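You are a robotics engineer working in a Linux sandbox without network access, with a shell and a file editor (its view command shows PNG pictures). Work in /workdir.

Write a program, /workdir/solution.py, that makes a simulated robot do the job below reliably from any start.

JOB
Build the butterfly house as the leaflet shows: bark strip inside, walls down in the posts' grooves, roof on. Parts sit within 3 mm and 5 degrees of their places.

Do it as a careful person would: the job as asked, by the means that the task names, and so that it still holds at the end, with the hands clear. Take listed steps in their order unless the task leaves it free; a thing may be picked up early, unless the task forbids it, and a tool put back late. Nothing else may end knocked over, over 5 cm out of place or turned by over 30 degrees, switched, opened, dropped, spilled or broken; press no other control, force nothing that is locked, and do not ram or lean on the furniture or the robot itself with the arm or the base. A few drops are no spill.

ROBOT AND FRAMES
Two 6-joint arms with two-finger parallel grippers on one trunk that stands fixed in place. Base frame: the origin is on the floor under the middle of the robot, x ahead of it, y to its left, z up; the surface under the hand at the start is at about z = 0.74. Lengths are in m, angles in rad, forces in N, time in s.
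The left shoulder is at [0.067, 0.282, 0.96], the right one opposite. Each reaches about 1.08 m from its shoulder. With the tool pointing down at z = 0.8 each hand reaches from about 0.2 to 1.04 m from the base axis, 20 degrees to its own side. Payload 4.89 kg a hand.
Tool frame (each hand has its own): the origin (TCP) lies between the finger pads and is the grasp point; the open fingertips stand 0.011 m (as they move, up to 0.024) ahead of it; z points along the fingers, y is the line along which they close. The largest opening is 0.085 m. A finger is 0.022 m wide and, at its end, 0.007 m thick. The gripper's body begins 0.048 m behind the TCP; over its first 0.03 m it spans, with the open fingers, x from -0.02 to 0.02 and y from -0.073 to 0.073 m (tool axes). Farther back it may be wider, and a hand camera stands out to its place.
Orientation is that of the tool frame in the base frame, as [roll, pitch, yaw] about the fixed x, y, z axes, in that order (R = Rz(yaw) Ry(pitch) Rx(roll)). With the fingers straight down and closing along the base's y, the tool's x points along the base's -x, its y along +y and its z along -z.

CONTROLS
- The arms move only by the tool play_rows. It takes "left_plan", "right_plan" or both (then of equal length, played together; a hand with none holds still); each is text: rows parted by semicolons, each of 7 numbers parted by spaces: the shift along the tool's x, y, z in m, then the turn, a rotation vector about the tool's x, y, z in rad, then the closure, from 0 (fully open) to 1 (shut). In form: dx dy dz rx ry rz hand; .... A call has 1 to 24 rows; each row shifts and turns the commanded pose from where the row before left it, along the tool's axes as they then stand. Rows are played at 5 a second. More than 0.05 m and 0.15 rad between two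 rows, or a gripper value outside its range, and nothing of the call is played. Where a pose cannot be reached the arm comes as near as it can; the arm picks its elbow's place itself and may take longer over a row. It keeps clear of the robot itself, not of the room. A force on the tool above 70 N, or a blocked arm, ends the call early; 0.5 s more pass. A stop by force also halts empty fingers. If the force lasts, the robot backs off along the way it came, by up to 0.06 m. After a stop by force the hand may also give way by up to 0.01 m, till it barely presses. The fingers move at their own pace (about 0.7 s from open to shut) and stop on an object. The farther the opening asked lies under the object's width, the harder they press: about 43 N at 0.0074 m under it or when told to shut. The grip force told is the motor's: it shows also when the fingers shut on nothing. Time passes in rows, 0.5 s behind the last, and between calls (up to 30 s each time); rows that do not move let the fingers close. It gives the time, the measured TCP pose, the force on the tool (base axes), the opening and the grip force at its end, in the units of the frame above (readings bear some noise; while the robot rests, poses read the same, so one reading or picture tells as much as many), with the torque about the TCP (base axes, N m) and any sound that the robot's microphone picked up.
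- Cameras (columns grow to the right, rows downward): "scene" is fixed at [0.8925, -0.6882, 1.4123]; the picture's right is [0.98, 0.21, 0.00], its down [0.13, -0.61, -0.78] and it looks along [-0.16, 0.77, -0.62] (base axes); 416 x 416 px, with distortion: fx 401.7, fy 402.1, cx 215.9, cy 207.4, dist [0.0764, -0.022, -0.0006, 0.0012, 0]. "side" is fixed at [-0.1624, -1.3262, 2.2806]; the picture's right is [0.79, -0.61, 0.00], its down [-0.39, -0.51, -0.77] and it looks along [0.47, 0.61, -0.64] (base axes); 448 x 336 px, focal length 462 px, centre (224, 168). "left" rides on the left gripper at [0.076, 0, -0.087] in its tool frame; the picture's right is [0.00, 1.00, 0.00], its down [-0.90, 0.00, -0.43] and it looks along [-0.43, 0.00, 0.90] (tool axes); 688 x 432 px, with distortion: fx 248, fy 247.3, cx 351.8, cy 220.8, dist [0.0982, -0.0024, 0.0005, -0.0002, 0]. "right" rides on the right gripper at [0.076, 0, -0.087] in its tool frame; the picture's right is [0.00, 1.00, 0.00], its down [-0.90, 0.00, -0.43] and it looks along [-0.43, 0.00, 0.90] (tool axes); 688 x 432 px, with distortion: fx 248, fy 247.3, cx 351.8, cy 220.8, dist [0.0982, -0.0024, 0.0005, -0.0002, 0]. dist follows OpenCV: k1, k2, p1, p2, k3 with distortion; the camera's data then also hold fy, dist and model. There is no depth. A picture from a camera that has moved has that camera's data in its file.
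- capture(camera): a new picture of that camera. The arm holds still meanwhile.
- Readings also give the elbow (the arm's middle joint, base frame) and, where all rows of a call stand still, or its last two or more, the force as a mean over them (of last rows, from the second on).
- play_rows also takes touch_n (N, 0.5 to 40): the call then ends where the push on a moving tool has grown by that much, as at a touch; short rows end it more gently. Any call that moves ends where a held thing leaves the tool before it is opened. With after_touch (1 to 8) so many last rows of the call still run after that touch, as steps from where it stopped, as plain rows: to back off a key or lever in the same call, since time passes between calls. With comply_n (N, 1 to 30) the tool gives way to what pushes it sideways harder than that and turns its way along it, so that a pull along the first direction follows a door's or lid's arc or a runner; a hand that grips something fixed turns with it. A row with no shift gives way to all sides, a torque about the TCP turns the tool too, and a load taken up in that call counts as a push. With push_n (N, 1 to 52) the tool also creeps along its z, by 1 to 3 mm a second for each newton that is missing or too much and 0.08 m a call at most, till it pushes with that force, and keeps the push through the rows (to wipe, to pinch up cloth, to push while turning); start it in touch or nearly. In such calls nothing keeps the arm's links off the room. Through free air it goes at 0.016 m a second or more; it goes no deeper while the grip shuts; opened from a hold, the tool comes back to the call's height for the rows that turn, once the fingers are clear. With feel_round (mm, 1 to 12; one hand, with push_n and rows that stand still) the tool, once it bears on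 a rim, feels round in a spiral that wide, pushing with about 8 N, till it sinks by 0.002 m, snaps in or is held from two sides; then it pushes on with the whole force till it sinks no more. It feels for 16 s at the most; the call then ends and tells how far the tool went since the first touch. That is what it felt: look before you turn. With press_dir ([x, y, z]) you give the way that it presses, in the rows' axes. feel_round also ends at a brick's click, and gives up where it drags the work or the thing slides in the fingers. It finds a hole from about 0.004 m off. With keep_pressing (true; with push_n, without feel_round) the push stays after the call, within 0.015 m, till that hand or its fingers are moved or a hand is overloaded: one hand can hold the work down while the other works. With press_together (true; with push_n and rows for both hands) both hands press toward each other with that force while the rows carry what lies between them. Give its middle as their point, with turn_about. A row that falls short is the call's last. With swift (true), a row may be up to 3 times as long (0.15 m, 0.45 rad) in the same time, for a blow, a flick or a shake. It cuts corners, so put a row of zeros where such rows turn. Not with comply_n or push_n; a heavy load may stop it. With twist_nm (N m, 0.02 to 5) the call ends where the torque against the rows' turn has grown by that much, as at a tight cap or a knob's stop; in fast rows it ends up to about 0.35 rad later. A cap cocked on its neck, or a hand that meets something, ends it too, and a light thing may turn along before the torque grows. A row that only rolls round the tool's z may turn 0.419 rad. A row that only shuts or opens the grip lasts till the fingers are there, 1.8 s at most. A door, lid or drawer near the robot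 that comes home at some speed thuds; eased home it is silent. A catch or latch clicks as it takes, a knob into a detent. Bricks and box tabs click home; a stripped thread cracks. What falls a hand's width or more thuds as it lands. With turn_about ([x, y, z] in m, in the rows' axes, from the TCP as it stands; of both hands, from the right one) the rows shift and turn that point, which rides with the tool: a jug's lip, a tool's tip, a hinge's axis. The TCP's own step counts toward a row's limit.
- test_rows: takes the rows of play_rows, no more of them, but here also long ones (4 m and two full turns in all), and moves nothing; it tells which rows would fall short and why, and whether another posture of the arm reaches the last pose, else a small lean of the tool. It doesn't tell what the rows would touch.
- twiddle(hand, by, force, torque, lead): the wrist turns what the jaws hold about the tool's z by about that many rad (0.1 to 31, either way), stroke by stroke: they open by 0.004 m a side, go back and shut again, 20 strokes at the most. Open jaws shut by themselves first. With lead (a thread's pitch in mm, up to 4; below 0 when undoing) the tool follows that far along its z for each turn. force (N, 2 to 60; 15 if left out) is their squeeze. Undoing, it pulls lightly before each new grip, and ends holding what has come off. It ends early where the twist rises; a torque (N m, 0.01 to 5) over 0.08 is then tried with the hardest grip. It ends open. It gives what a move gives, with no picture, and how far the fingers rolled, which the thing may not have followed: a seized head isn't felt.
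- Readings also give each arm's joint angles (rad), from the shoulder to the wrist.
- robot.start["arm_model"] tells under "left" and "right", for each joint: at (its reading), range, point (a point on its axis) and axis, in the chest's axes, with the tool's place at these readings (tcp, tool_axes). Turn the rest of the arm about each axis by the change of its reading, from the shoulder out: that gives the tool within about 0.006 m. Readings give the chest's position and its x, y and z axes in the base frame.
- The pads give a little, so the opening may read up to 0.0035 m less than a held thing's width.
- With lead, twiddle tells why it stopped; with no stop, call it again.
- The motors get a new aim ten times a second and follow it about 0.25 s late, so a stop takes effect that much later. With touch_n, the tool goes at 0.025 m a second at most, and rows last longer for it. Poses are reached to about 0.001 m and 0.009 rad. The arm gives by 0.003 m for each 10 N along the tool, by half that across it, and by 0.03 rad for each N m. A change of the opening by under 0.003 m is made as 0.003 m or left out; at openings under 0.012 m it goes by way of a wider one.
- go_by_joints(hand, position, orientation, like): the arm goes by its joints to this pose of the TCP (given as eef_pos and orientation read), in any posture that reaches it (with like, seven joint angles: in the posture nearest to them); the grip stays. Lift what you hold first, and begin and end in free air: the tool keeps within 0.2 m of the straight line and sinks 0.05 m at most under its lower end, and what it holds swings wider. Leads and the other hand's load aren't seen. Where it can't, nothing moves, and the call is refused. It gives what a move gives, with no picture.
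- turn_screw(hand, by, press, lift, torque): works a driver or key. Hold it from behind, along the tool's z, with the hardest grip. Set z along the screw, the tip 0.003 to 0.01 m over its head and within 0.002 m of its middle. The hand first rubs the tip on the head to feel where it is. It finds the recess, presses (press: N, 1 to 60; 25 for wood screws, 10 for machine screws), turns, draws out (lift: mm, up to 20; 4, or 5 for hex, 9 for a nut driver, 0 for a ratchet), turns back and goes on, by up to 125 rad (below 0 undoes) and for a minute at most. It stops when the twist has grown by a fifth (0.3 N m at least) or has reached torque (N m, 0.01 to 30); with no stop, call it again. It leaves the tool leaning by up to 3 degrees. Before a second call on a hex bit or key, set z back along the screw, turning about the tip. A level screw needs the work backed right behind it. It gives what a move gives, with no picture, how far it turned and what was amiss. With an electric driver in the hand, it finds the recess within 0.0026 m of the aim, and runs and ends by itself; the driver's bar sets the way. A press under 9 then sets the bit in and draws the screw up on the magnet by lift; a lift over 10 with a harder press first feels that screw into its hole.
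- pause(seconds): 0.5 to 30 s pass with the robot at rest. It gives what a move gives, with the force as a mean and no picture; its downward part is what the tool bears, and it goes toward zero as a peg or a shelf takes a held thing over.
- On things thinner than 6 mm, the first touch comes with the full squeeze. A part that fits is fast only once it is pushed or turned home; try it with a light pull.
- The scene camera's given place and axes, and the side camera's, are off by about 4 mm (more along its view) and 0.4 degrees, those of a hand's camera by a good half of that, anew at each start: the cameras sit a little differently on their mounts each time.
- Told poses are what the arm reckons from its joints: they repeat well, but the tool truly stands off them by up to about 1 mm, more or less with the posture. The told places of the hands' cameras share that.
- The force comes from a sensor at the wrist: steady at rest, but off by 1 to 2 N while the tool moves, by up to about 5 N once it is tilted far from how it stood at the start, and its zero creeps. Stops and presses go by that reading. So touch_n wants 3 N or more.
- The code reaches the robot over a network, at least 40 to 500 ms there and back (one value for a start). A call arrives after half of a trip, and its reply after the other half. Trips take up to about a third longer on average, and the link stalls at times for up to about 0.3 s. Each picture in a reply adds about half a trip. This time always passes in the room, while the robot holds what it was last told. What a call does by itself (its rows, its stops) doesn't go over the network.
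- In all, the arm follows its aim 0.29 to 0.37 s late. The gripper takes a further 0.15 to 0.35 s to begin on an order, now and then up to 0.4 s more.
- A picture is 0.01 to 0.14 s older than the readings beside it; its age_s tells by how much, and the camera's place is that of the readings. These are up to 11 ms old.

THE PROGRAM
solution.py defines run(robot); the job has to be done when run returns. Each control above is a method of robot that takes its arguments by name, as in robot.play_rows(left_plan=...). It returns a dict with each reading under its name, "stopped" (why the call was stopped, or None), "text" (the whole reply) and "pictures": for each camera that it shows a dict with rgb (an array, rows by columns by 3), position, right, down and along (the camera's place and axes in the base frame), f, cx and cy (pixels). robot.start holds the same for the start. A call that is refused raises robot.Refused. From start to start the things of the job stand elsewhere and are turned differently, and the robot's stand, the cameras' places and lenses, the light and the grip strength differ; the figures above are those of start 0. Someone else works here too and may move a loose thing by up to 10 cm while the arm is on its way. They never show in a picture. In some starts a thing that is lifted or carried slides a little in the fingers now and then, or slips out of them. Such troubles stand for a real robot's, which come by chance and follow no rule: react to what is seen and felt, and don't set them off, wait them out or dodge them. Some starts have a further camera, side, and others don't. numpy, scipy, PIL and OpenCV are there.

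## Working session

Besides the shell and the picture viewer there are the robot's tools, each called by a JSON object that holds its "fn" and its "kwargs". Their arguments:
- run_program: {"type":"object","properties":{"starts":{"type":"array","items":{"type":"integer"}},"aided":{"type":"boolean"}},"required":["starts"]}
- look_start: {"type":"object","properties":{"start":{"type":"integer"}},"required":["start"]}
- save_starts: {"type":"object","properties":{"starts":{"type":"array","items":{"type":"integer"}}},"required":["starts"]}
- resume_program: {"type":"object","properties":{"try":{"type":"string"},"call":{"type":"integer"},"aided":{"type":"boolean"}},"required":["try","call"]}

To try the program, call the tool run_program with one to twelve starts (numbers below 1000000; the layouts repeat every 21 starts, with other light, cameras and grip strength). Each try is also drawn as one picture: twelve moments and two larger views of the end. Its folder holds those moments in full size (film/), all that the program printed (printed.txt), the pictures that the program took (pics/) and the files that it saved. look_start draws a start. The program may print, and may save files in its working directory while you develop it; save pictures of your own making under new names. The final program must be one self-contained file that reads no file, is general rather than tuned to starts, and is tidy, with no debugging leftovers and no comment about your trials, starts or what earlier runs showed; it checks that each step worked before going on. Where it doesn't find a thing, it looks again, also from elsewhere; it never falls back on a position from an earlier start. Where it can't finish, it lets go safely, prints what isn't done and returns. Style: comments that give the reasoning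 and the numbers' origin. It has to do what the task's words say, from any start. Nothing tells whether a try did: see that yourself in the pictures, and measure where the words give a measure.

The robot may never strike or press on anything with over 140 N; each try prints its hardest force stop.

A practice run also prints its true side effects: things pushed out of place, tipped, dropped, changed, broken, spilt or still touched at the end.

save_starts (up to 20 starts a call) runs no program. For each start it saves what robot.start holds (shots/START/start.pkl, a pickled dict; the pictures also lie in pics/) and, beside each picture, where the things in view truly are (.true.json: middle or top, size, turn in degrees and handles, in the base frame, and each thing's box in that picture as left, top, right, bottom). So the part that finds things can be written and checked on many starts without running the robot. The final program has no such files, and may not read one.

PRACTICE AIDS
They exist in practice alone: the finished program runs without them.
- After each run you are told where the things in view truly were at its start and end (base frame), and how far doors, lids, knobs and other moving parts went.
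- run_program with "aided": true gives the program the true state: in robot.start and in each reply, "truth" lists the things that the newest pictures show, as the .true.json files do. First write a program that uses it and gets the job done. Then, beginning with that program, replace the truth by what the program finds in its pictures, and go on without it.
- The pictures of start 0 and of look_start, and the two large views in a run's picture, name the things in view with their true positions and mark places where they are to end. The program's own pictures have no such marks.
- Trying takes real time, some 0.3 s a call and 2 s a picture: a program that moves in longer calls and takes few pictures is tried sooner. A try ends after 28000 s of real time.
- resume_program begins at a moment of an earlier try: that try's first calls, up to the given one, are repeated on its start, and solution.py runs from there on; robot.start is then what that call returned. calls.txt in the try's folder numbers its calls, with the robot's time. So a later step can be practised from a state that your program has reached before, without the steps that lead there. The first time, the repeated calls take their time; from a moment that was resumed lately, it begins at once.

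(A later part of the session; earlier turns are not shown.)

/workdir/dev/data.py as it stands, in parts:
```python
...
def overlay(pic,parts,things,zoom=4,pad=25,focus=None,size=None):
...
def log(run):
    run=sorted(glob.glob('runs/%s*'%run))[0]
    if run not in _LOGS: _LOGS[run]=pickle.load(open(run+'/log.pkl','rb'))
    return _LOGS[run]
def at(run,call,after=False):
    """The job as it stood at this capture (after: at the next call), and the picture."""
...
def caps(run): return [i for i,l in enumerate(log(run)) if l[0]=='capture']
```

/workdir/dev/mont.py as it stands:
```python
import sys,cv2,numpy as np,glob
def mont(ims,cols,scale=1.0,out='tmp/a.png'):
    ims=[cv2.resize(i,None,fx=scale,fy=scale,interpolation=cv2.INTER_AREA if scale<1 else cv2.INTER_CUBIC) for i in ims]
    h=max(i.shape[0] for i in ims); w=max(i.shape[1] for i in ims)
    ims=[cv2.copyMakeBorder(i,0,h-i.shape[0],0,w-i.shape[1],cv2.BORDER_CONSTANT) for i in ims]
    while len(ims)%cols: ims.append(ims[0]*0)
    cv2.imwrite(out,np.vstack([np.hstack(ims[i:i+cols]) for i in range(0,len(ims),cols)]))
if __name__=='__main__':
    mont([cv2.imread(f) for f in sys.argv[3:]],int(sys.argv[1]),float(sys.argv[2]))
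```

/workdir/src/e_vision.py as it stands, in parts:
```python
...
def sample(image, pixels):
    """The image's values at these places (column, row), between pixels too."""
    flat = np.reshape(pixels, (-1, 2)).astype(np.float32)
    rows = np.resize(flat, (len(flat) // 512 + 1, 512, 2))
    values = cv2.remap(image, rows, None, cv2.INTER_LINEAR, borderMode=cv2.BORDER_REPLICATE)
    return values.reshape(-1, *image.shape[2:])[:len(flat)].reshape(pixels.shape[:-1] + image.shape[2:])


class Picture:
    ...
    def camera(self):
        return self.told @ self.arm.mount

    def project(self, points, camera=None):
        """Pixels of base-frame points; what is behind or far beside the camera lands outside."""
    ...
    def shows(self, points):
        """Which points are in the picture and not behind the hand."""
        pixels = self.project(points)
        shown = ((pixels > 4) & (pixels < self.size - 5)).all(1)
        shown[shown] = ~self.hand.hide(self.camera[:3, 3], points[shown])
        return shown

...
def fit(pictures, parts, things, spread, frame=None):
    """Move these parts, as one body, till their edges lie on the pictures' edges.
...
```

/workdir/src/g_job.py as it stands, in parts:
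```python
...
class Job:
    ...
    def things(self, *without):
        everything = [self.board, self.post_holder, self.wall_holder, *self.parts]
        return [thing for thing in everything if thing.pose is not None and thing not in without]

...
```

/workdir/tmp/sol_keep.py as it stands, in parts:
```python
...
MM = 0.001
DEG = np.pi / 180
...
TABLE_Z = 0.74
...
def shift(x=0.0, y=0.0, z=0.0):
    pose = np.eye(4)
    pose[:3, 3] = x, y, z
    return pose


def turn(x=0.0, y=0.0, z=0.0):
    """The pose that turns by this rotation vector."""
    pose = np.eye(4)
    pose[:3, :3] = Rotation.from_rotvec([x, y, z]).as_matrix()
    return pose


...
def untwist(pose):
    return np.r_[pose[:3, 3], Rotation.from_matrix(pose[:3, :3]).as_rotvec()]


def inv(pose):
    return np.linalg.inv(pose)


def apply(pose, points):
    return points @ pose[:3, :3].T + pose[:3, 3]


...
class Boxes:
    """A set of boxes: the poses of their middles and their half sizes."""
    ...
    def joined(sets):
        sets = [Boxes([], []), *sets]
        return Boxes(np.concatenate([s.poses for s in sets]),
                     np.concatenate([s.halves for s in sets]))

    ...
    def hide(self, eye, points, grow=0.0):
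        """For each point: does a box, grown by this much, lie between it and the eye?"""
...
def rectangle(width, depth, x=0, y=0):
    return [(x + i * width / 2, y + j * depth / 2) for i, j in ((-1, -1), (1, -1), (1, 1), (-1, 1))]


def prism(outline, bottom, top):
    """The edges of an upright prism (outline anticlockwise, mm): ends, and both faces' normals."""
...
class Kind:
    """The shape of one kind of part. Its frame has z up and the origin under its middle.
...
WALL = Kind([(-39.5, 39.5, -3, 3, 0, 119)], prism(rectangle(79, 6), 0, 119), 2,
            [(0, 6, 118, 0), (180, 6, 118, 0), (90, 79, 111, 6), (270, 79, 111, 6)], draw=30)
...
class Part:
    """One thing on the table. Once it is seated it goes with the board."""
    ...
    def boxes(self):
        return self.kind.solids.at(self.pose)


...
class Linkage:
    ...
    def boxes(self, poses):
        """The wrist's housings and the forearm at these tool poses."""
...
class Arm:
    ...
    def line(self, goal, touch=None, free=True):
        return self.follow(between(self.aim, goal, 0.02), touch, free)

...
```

View /workdir/tmp/a.png

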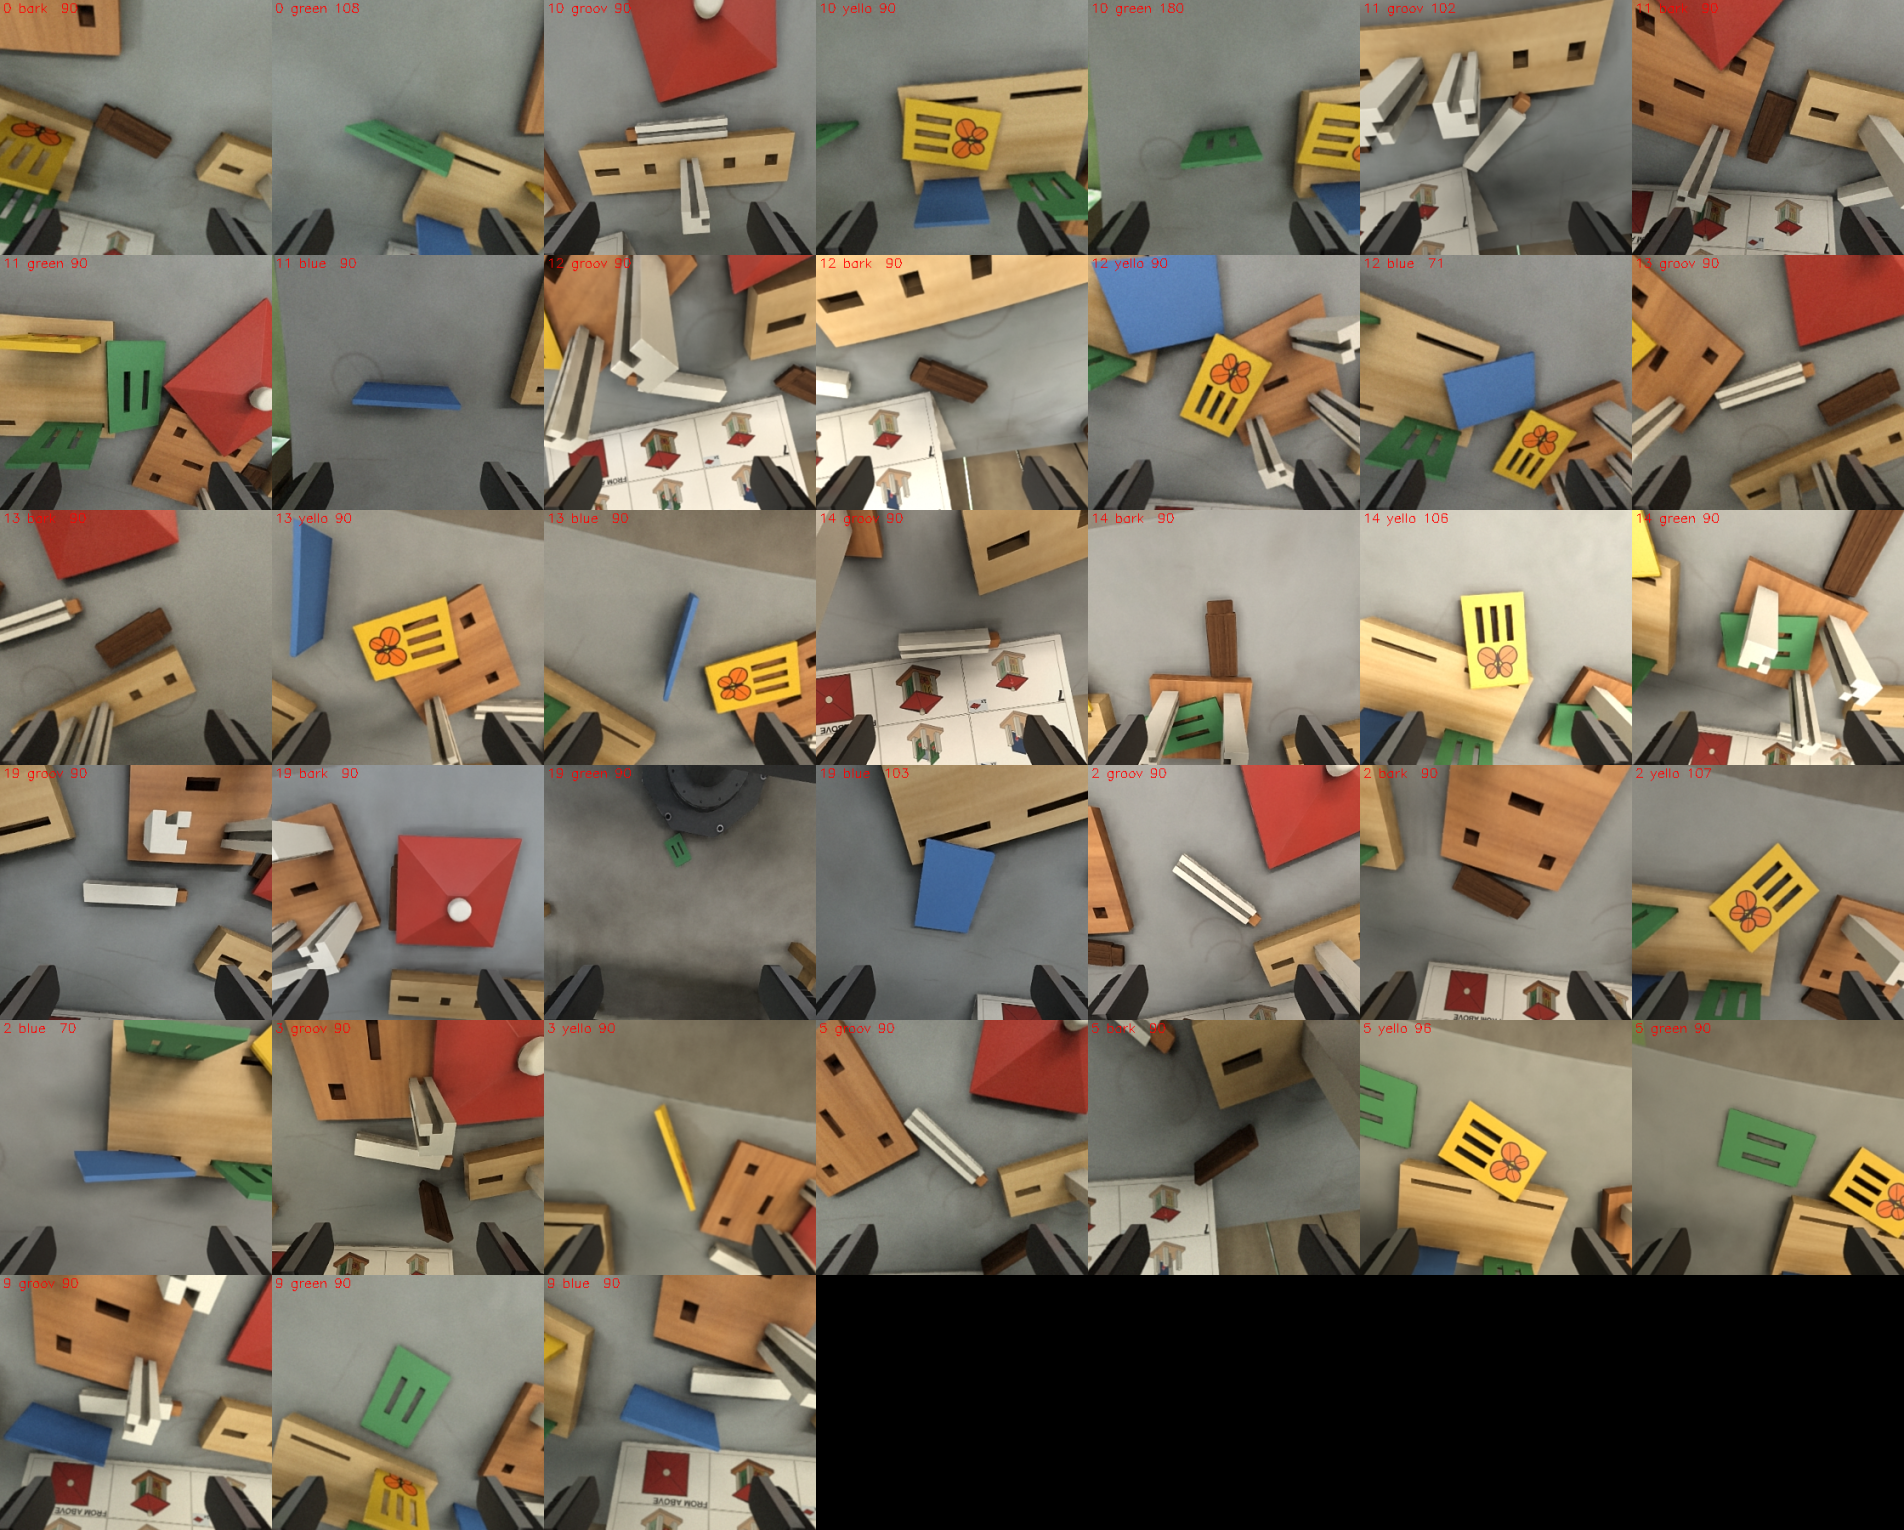

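```bash
cd /workdir; cat > tmp/t.py <<'E'
exec(open('dev/data.py').read())
ims=[]
for r,name,c in [('022_start13','blue',134),('022_start11','blue',139),('022_start3','yellow',138),('022_start5','green',133),('022_start9','green',148),('022_start19','blue',169)]:
    L=log(r); C=[i for i in caps(r) if i>c][:3]
    for i in C[1:]:
        job,p=at(r,i); t=[t for t in p.rawtruth if name in t['name'] and t['tilt']>8][0]
        u=p.project(np.array([t['centre']]))[0].astype(int)
        ims.append(cv2.resize(p.raw[max(0,u[1]-70):u[1]+70,u[0]-70:u[0]+70,::-1],None,fx=3.4,fy=3.4,interpolation=cv2.INTER_CUBIC))
    print(t)
mont(ims,4)
E
python tmp/t.py; grep -o "part [^;]*" runs/022_start0/notes.txt
```

```text
{'name': 'blue wall panel', 'centre': [0.697, -0.113, 0.779], 'size': [0.079, 0.006, 0.119], 'yaw': -6.0, 'tilt': 90, 'foot_top_z': [0.74, 0.819]}
{'name': 'blue wall panel', 'centre': [0.909, -0.636, 0.779], 'size': [0.079, 0.006, 0.119], 'yaw': 96.0, 'tilt': 90, 'foot_top_z': [0.74, 0.819]}
{'name': 'yellow wall panel', 'centre': [0.662, -0.136, 0.78], 'size': [0.079, 0.006, 0.119], 'yaw': 119.0, 'tilt': 90, 'foot_top_z': [0.74, 0.819]}
{'name': 'green wall panel', 'centre': [0.69, -0.4, 0.743], 'size': [0.079, 0.006, 0.119], 'yaw': 173.0, 'tilt': 90, 'foot_top_z': [0.74, 0.746]}
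{'name': 'green wall panel', 'centre': [0.778, -0.276, 0.743], 'size': [0.079, 0.006, 0.119], 'yaw': -109.0, 'tilt': 90, 'foot_top_z': [0.74, 0.746]}
{'name': 'blue wall panel', 'centre': [0.907, -0.305, 0.761], 'size': [0.079, 0.006, 0.119], 'yaw': -92.0, 'tilt': 103, 'foot_top_z': [0.74, 0.782]}
part 0.58 [0.3 -0.1 -0.2 0.1 0.0 1.2]
part 0.35 [-0.9 0.4 -0.0 -0.1 -0.0 -0.5]
part 0.79 [0.4 0.6 0.1 0.1 -0.1 0.1]
part 0.86 [-0.0 1.0 0.1 0.1 -0.1 0.2]
```

View /workdir/tmp/a.png

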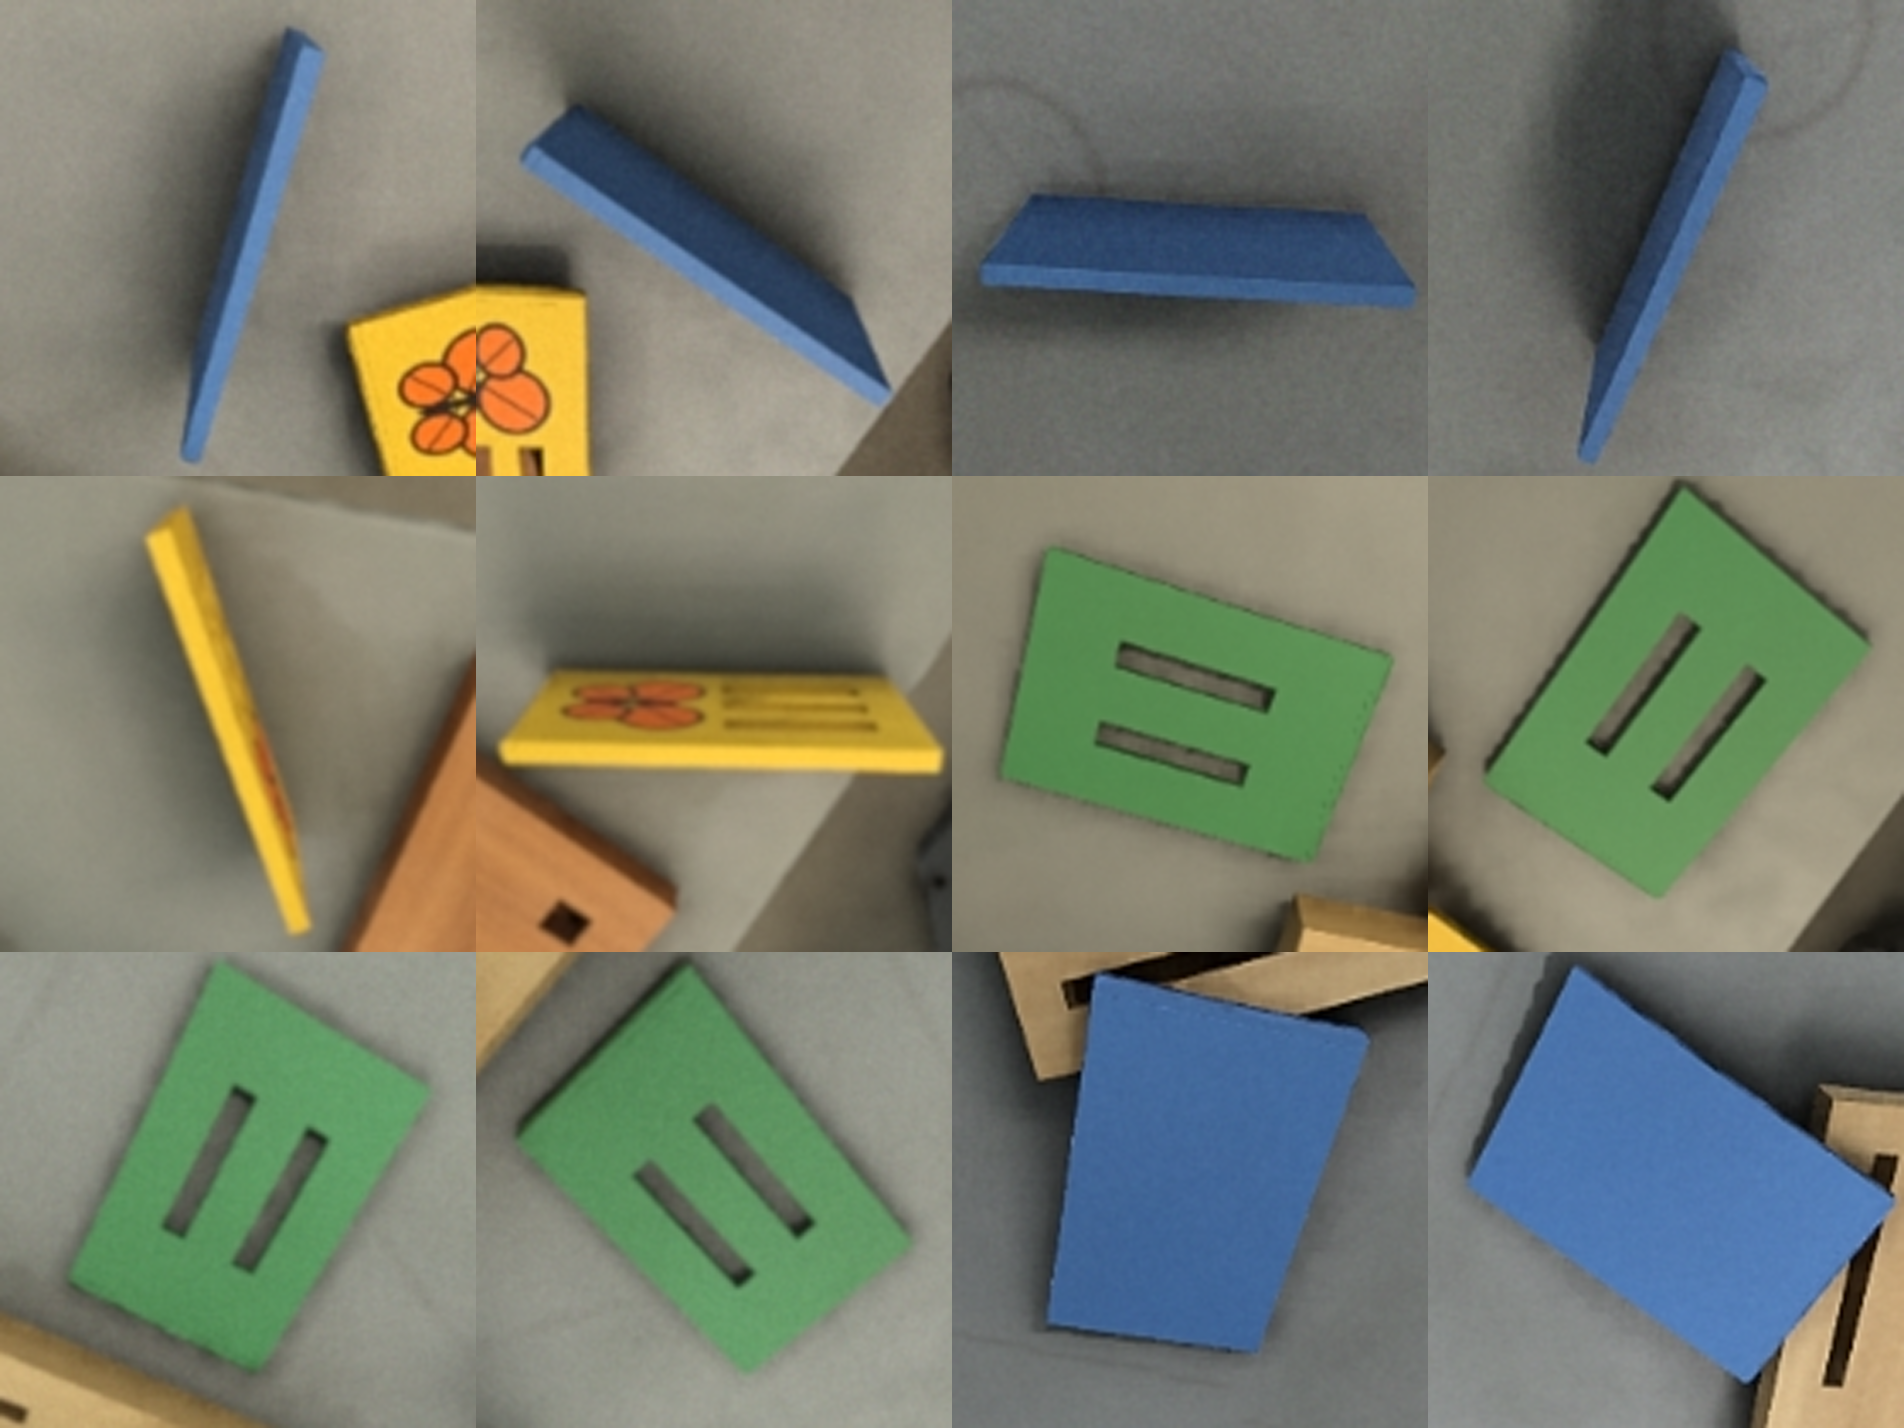

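```bash
cd /workdir; cat > tmp/t.py <<'E'
exec(open('dev/data.py').read())
ims=[]
def rect(p,pose,y):
    g=np.moveaxis(np.mgrid[-46:46:0.25,-8:127:0.25],0,-1)
    P=np.stack([g[...,0],0*g[...,0]+y,g[...,1]],-1)*MM
    im=sample(p.raw[:,:,::-1].astype(np.float32),p.project(apply(pose,P))).transpose(1,0,2)[::-1].astype(np.uint8).copy()
    for z in range(0,121,10): cv2.line(im,(0,int((127-z)*4)),(14,int((127-z)*4)),(0,0,255),1)
    for x in range(-40,41,10): cv2.line(im,(int((46+x)*4),0),(int((46+x)*4),14),(0,0,255),1)
    return im
best=[]
for r in ['021_start0','021_start2','021_start9','021_start10']:
  for i in caps(r)[10:]:
    job,p=at(r,i,True)
    for w in [*job.greens,job.yellow]:
        if w.seat is None and w.pose is not None:
            e=apply(inv(w.pose),p.camera[:3,3])-[0,0,0.06]
            pts=apply(w.pose,WALL.points)
            vis=(p.shows(pts)&~Boxes.joined([t.boxes() for t in job.things(w,job.wall_holder)]).hide(p.camera[:3,3],pts)).mean()
            if vis>0.9: best.append((abs(e[1])/np.linalg.norm(e)**2,w.colour,rect(p,w.pose,3*np.sign(e[1]))))
best.sort(key=lambda b:-b[0])
mont([b[2] for b in best if b[1]=='green'][:3]+[b[2] for b in best if b[1]=='yellow'][:2],5)
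E
python tmp/t.py
```

```text
(no output)
```

View /workdir/tmp/a.png

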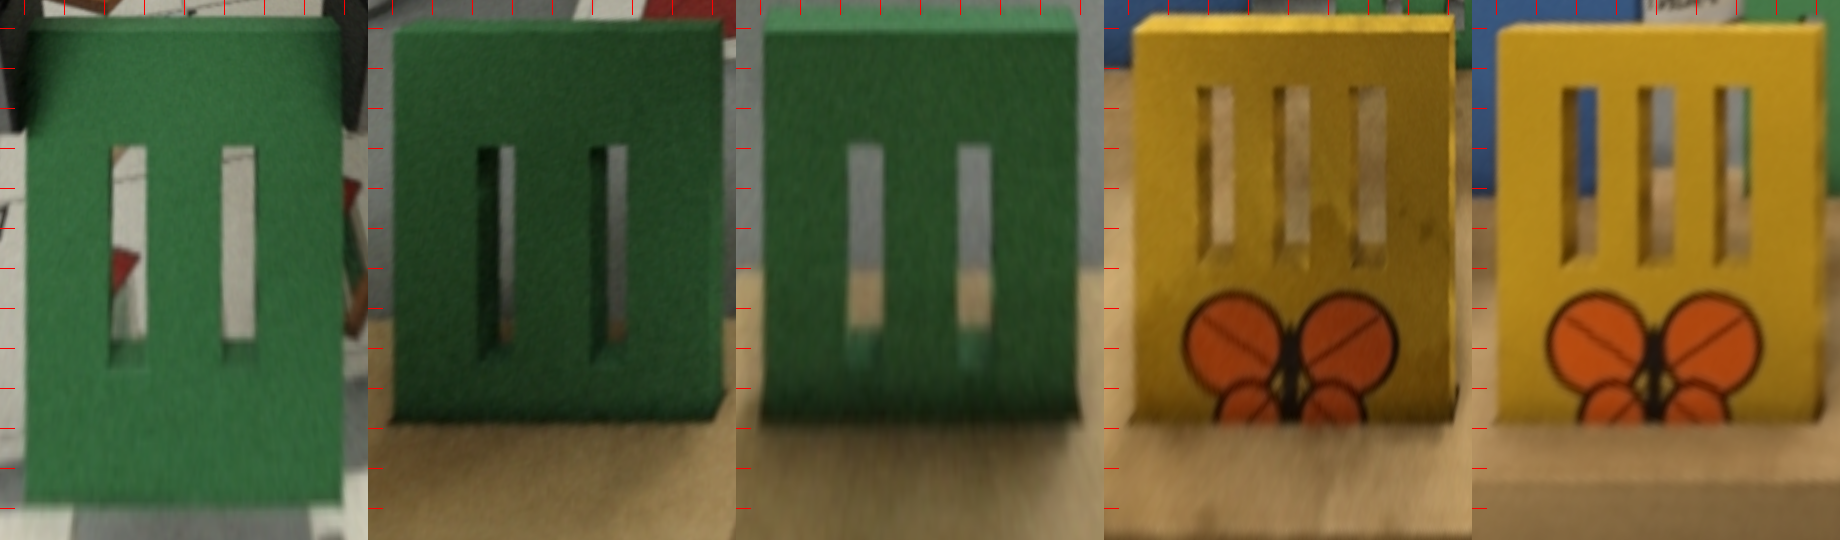

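```bash
cd /workdir; cat > tmp/t.py <<'E'
exec(open('dev/data.py').read())
ims=[]
for r in ['022_start10','022_start14','022_start11','022_start5','022_start12']:
    notes=open('runs/'+r+'/notes.txt').read(); c=int(notes.split('\ntour@')[1].split(';')[0])
    C=[i for i in caps(r) if i>c]
    for i in (C[1],):
        job,p=at(r,i); ims+=[p.raw[:,:,::-1],(np.dstack([p.share['blue']+p.share['white'],p.share['white']+p.share['green'],p.share['white']+p.share['brown']]).clip(0,1)*255).astype(np.uint8)]
    print([t for i in C for t in log(r)[i][2]['truth'] if t['name']=='leaflet'][:1])
mont(ims,2)
E
python tmp/t.py
```

```text
[{'name': 'leaflet', 'centre': [1.147, -0.173, 0.873], 'size': [0.42, 0.193, 0.265], 'yaw': -81.0, 'tilt': 0, 'foot_top_z': [0.74, 1.005]}]
[{'name': 'leaflet', 'centre': [1.198, 0.057, 0.873], 'size': [0.42, 0.193, 0.265], 'yaw': -91.0, 'tilt': 0, 'foot_top_z': [0.74, 1.005]}]
[{'name': 'leaflet', 'centre': [1.174, -0.095, 0.873], 'size': [0.42, 0.193, 0.265], 'yaw': -83.0, 'tilt': 0, 'foot_top_z': [0.74, 1.005]}]
[{'name': 'leaflet', 'centre': [1.164, -0.012, 0.873], 'size': [0.42, 0.193, 0.265], 'yaw': -98.0, 'tilt': 0, 'foot_top_z': [0.74, 1.005]}]
[{'name': 'leaflet', 'centre': [1.183, -0.019, 0.873], 'size': [0.42, 0.193, 0.265], 'yaw': -86.0, 'tilt': 0, 'foot_top_z': [0.74, 1.005]}]
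```

View /workdir/tmp/a.png

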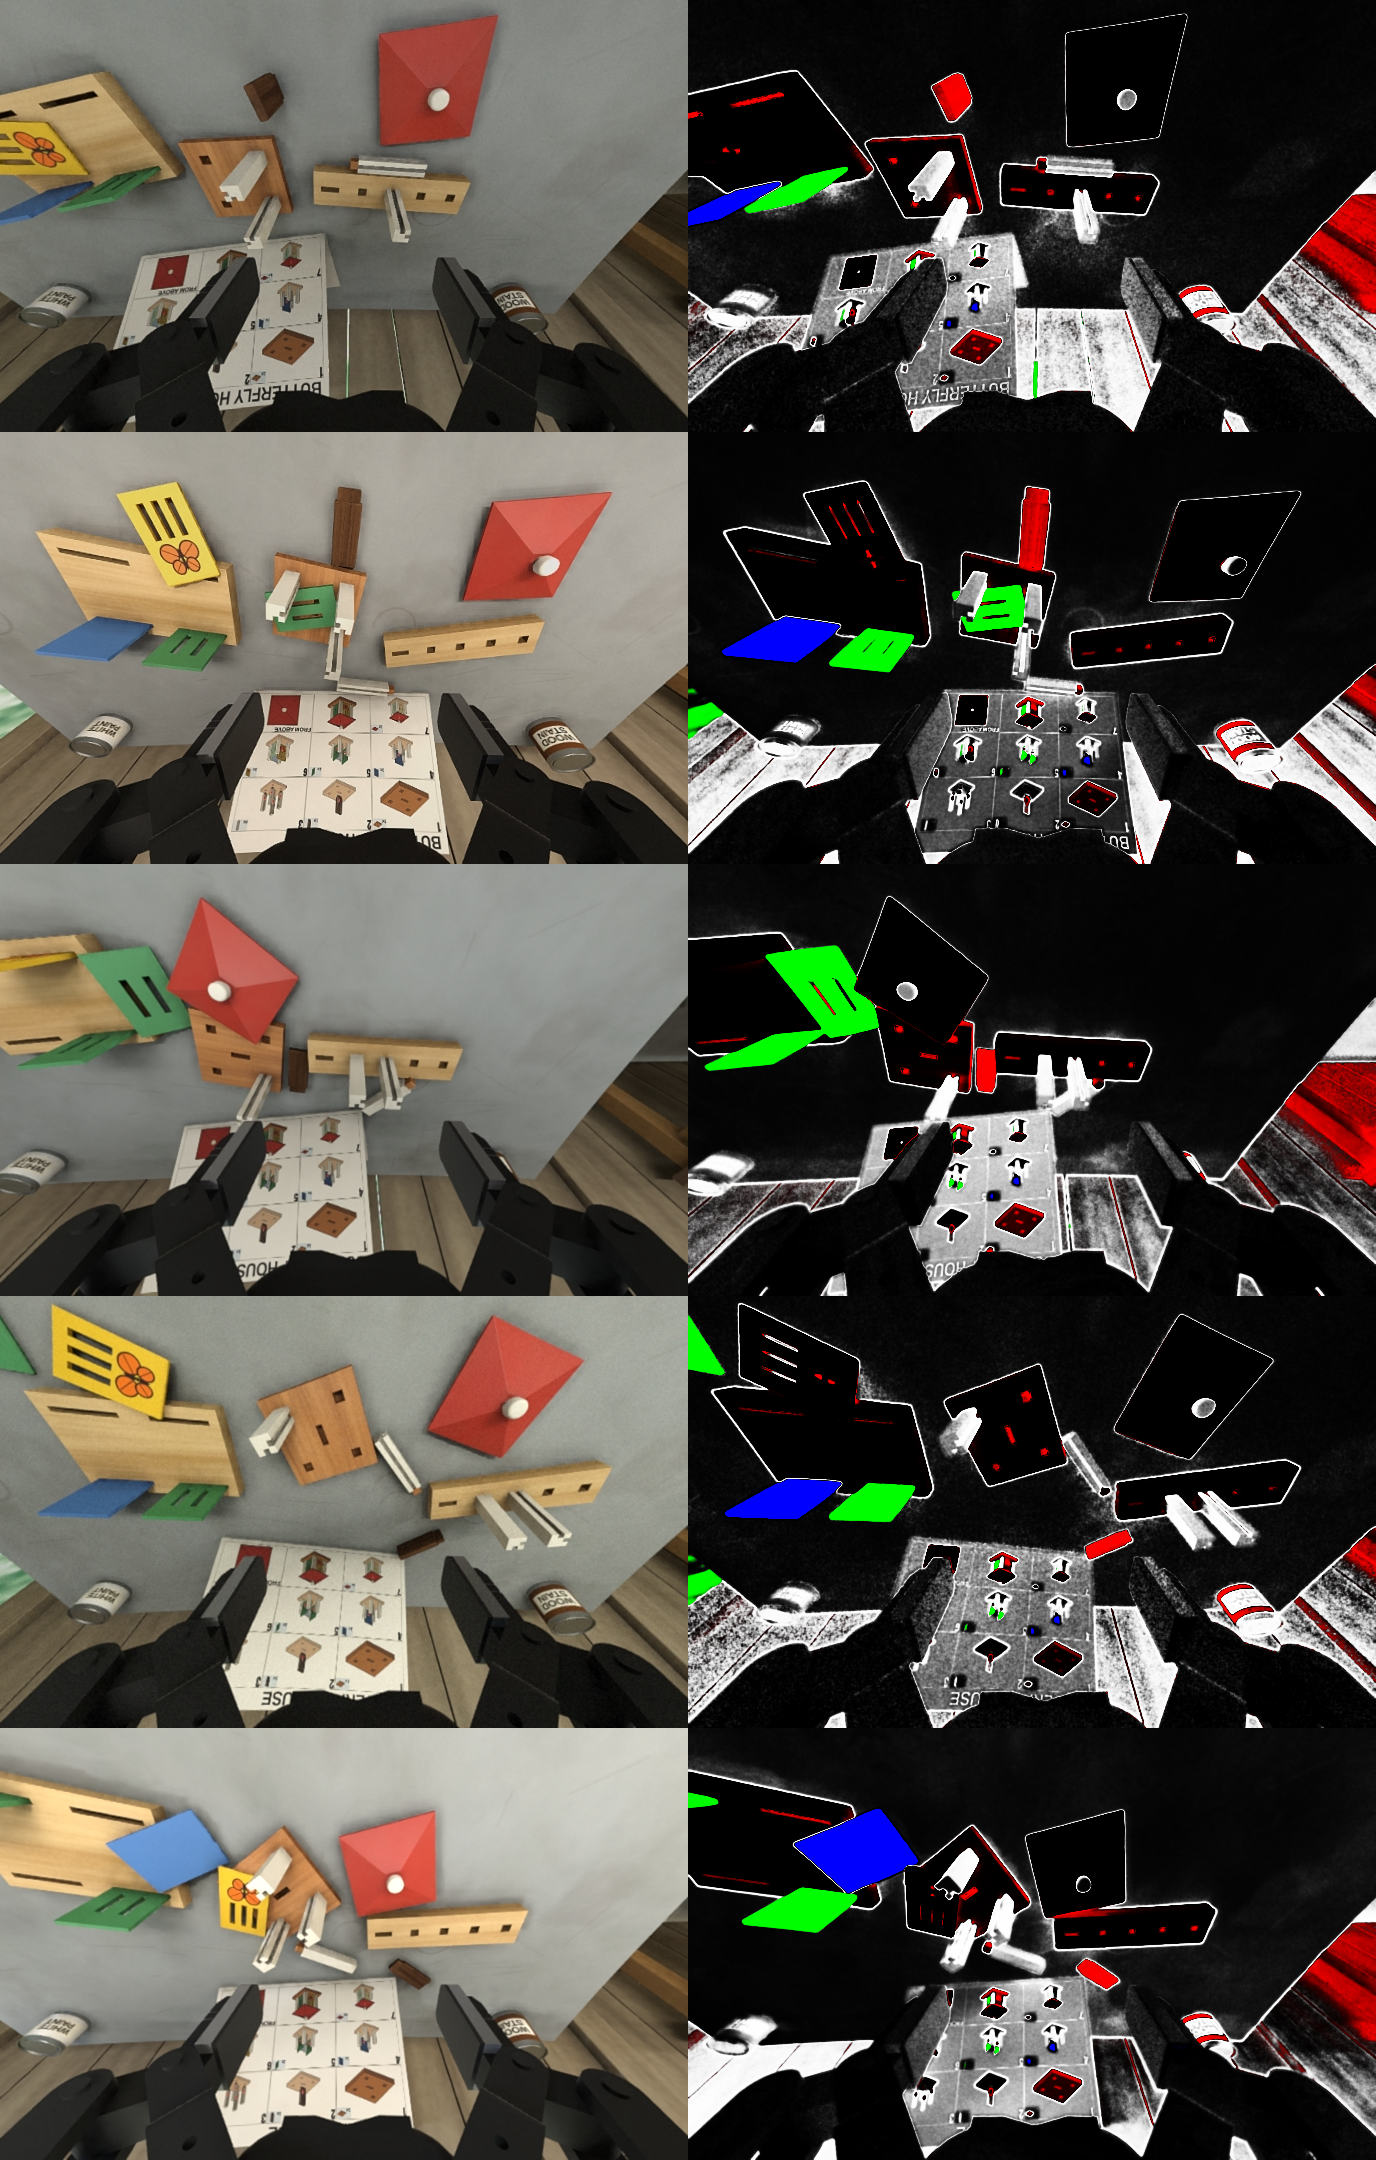

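```bash
cd /workdir; cat > tmp/t.py <<'E'
exec(open('dev/data.py').read())
from scipy.optimize import least_squares
ims=[]
for r in ['022_start10','022_start14','022_start5']:
    C=caps(r)[:10]; P=[at(r,i,False)[1] for i in C]; job,_=at(r,caps(r)[10])
    for p in P: p.arm.mount=job.arms[p.arm.side=='right'].mount
    t=[t for p in P for t in p.rawtruth if t['name']=='leaflet'][0]
    base=shift(t['centre'][0],t['centre'][1],TABLE_Z)@turn(z=t['yaw']*DEG)
    best=[]
    for H in (305,315,322):
        K=Kind([(-210,210,0,4,0,H)],prism(rectangle(420,4,0,2),0,H),1)
        part=Part('l',K,'white',base@shift(0,-0.0965,0.002)@turn(x=-35*DEG))
        s=[fit(P,[part],job.things(),(5*MM,5*MM,2*MM,1*DEG,2*DEG,2*DEG)) for _ in range(2)]
        print(r,H,s,untwist(inv(base)@part.pose)/([MM]*3+[DEG]*3)); best.append((s[1],part))
    part=max(best,key=lambda b:b[0])[1]
    for p in (P[1],P[2],P[7]): ims.append(overlay(p,[part],job.things(),size=600))
mont(ims,3)
E
python tmp/t.py
```

```text
022_start10 305 [np.float64(0.5017981163504918), np.float64(0.5023746922141217)] [ -0.57 -96.74   5.48 -29.66  -0.11  -0.15]
022_start10 315 [np.float64(0.4774347044218181), np.float64(0.5014155213300038)] [ -0.56 -96.68   5.36 -29.59  -0.11  -0.14]
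022_start10 322 [np.float64(0.5037666140111962), np.float64(0.5045069926941992)] [ -0.56 -96.73   5.43 -29.58  -0.11  -0.14]Traceback (most recent call last):
  File "/workdir/tmp/t.py", line 7, in <module>
    t=[t for p in P for t in p.rawtruth if t['name']=='leaflet'][0]
      ~~~~~~~~~~~~~~~~~~~~~~~~~~~~~~~~~~~~~~~~~~~~~~~~~~~~~~~~~~^^^
IndexError: list index out of range
```

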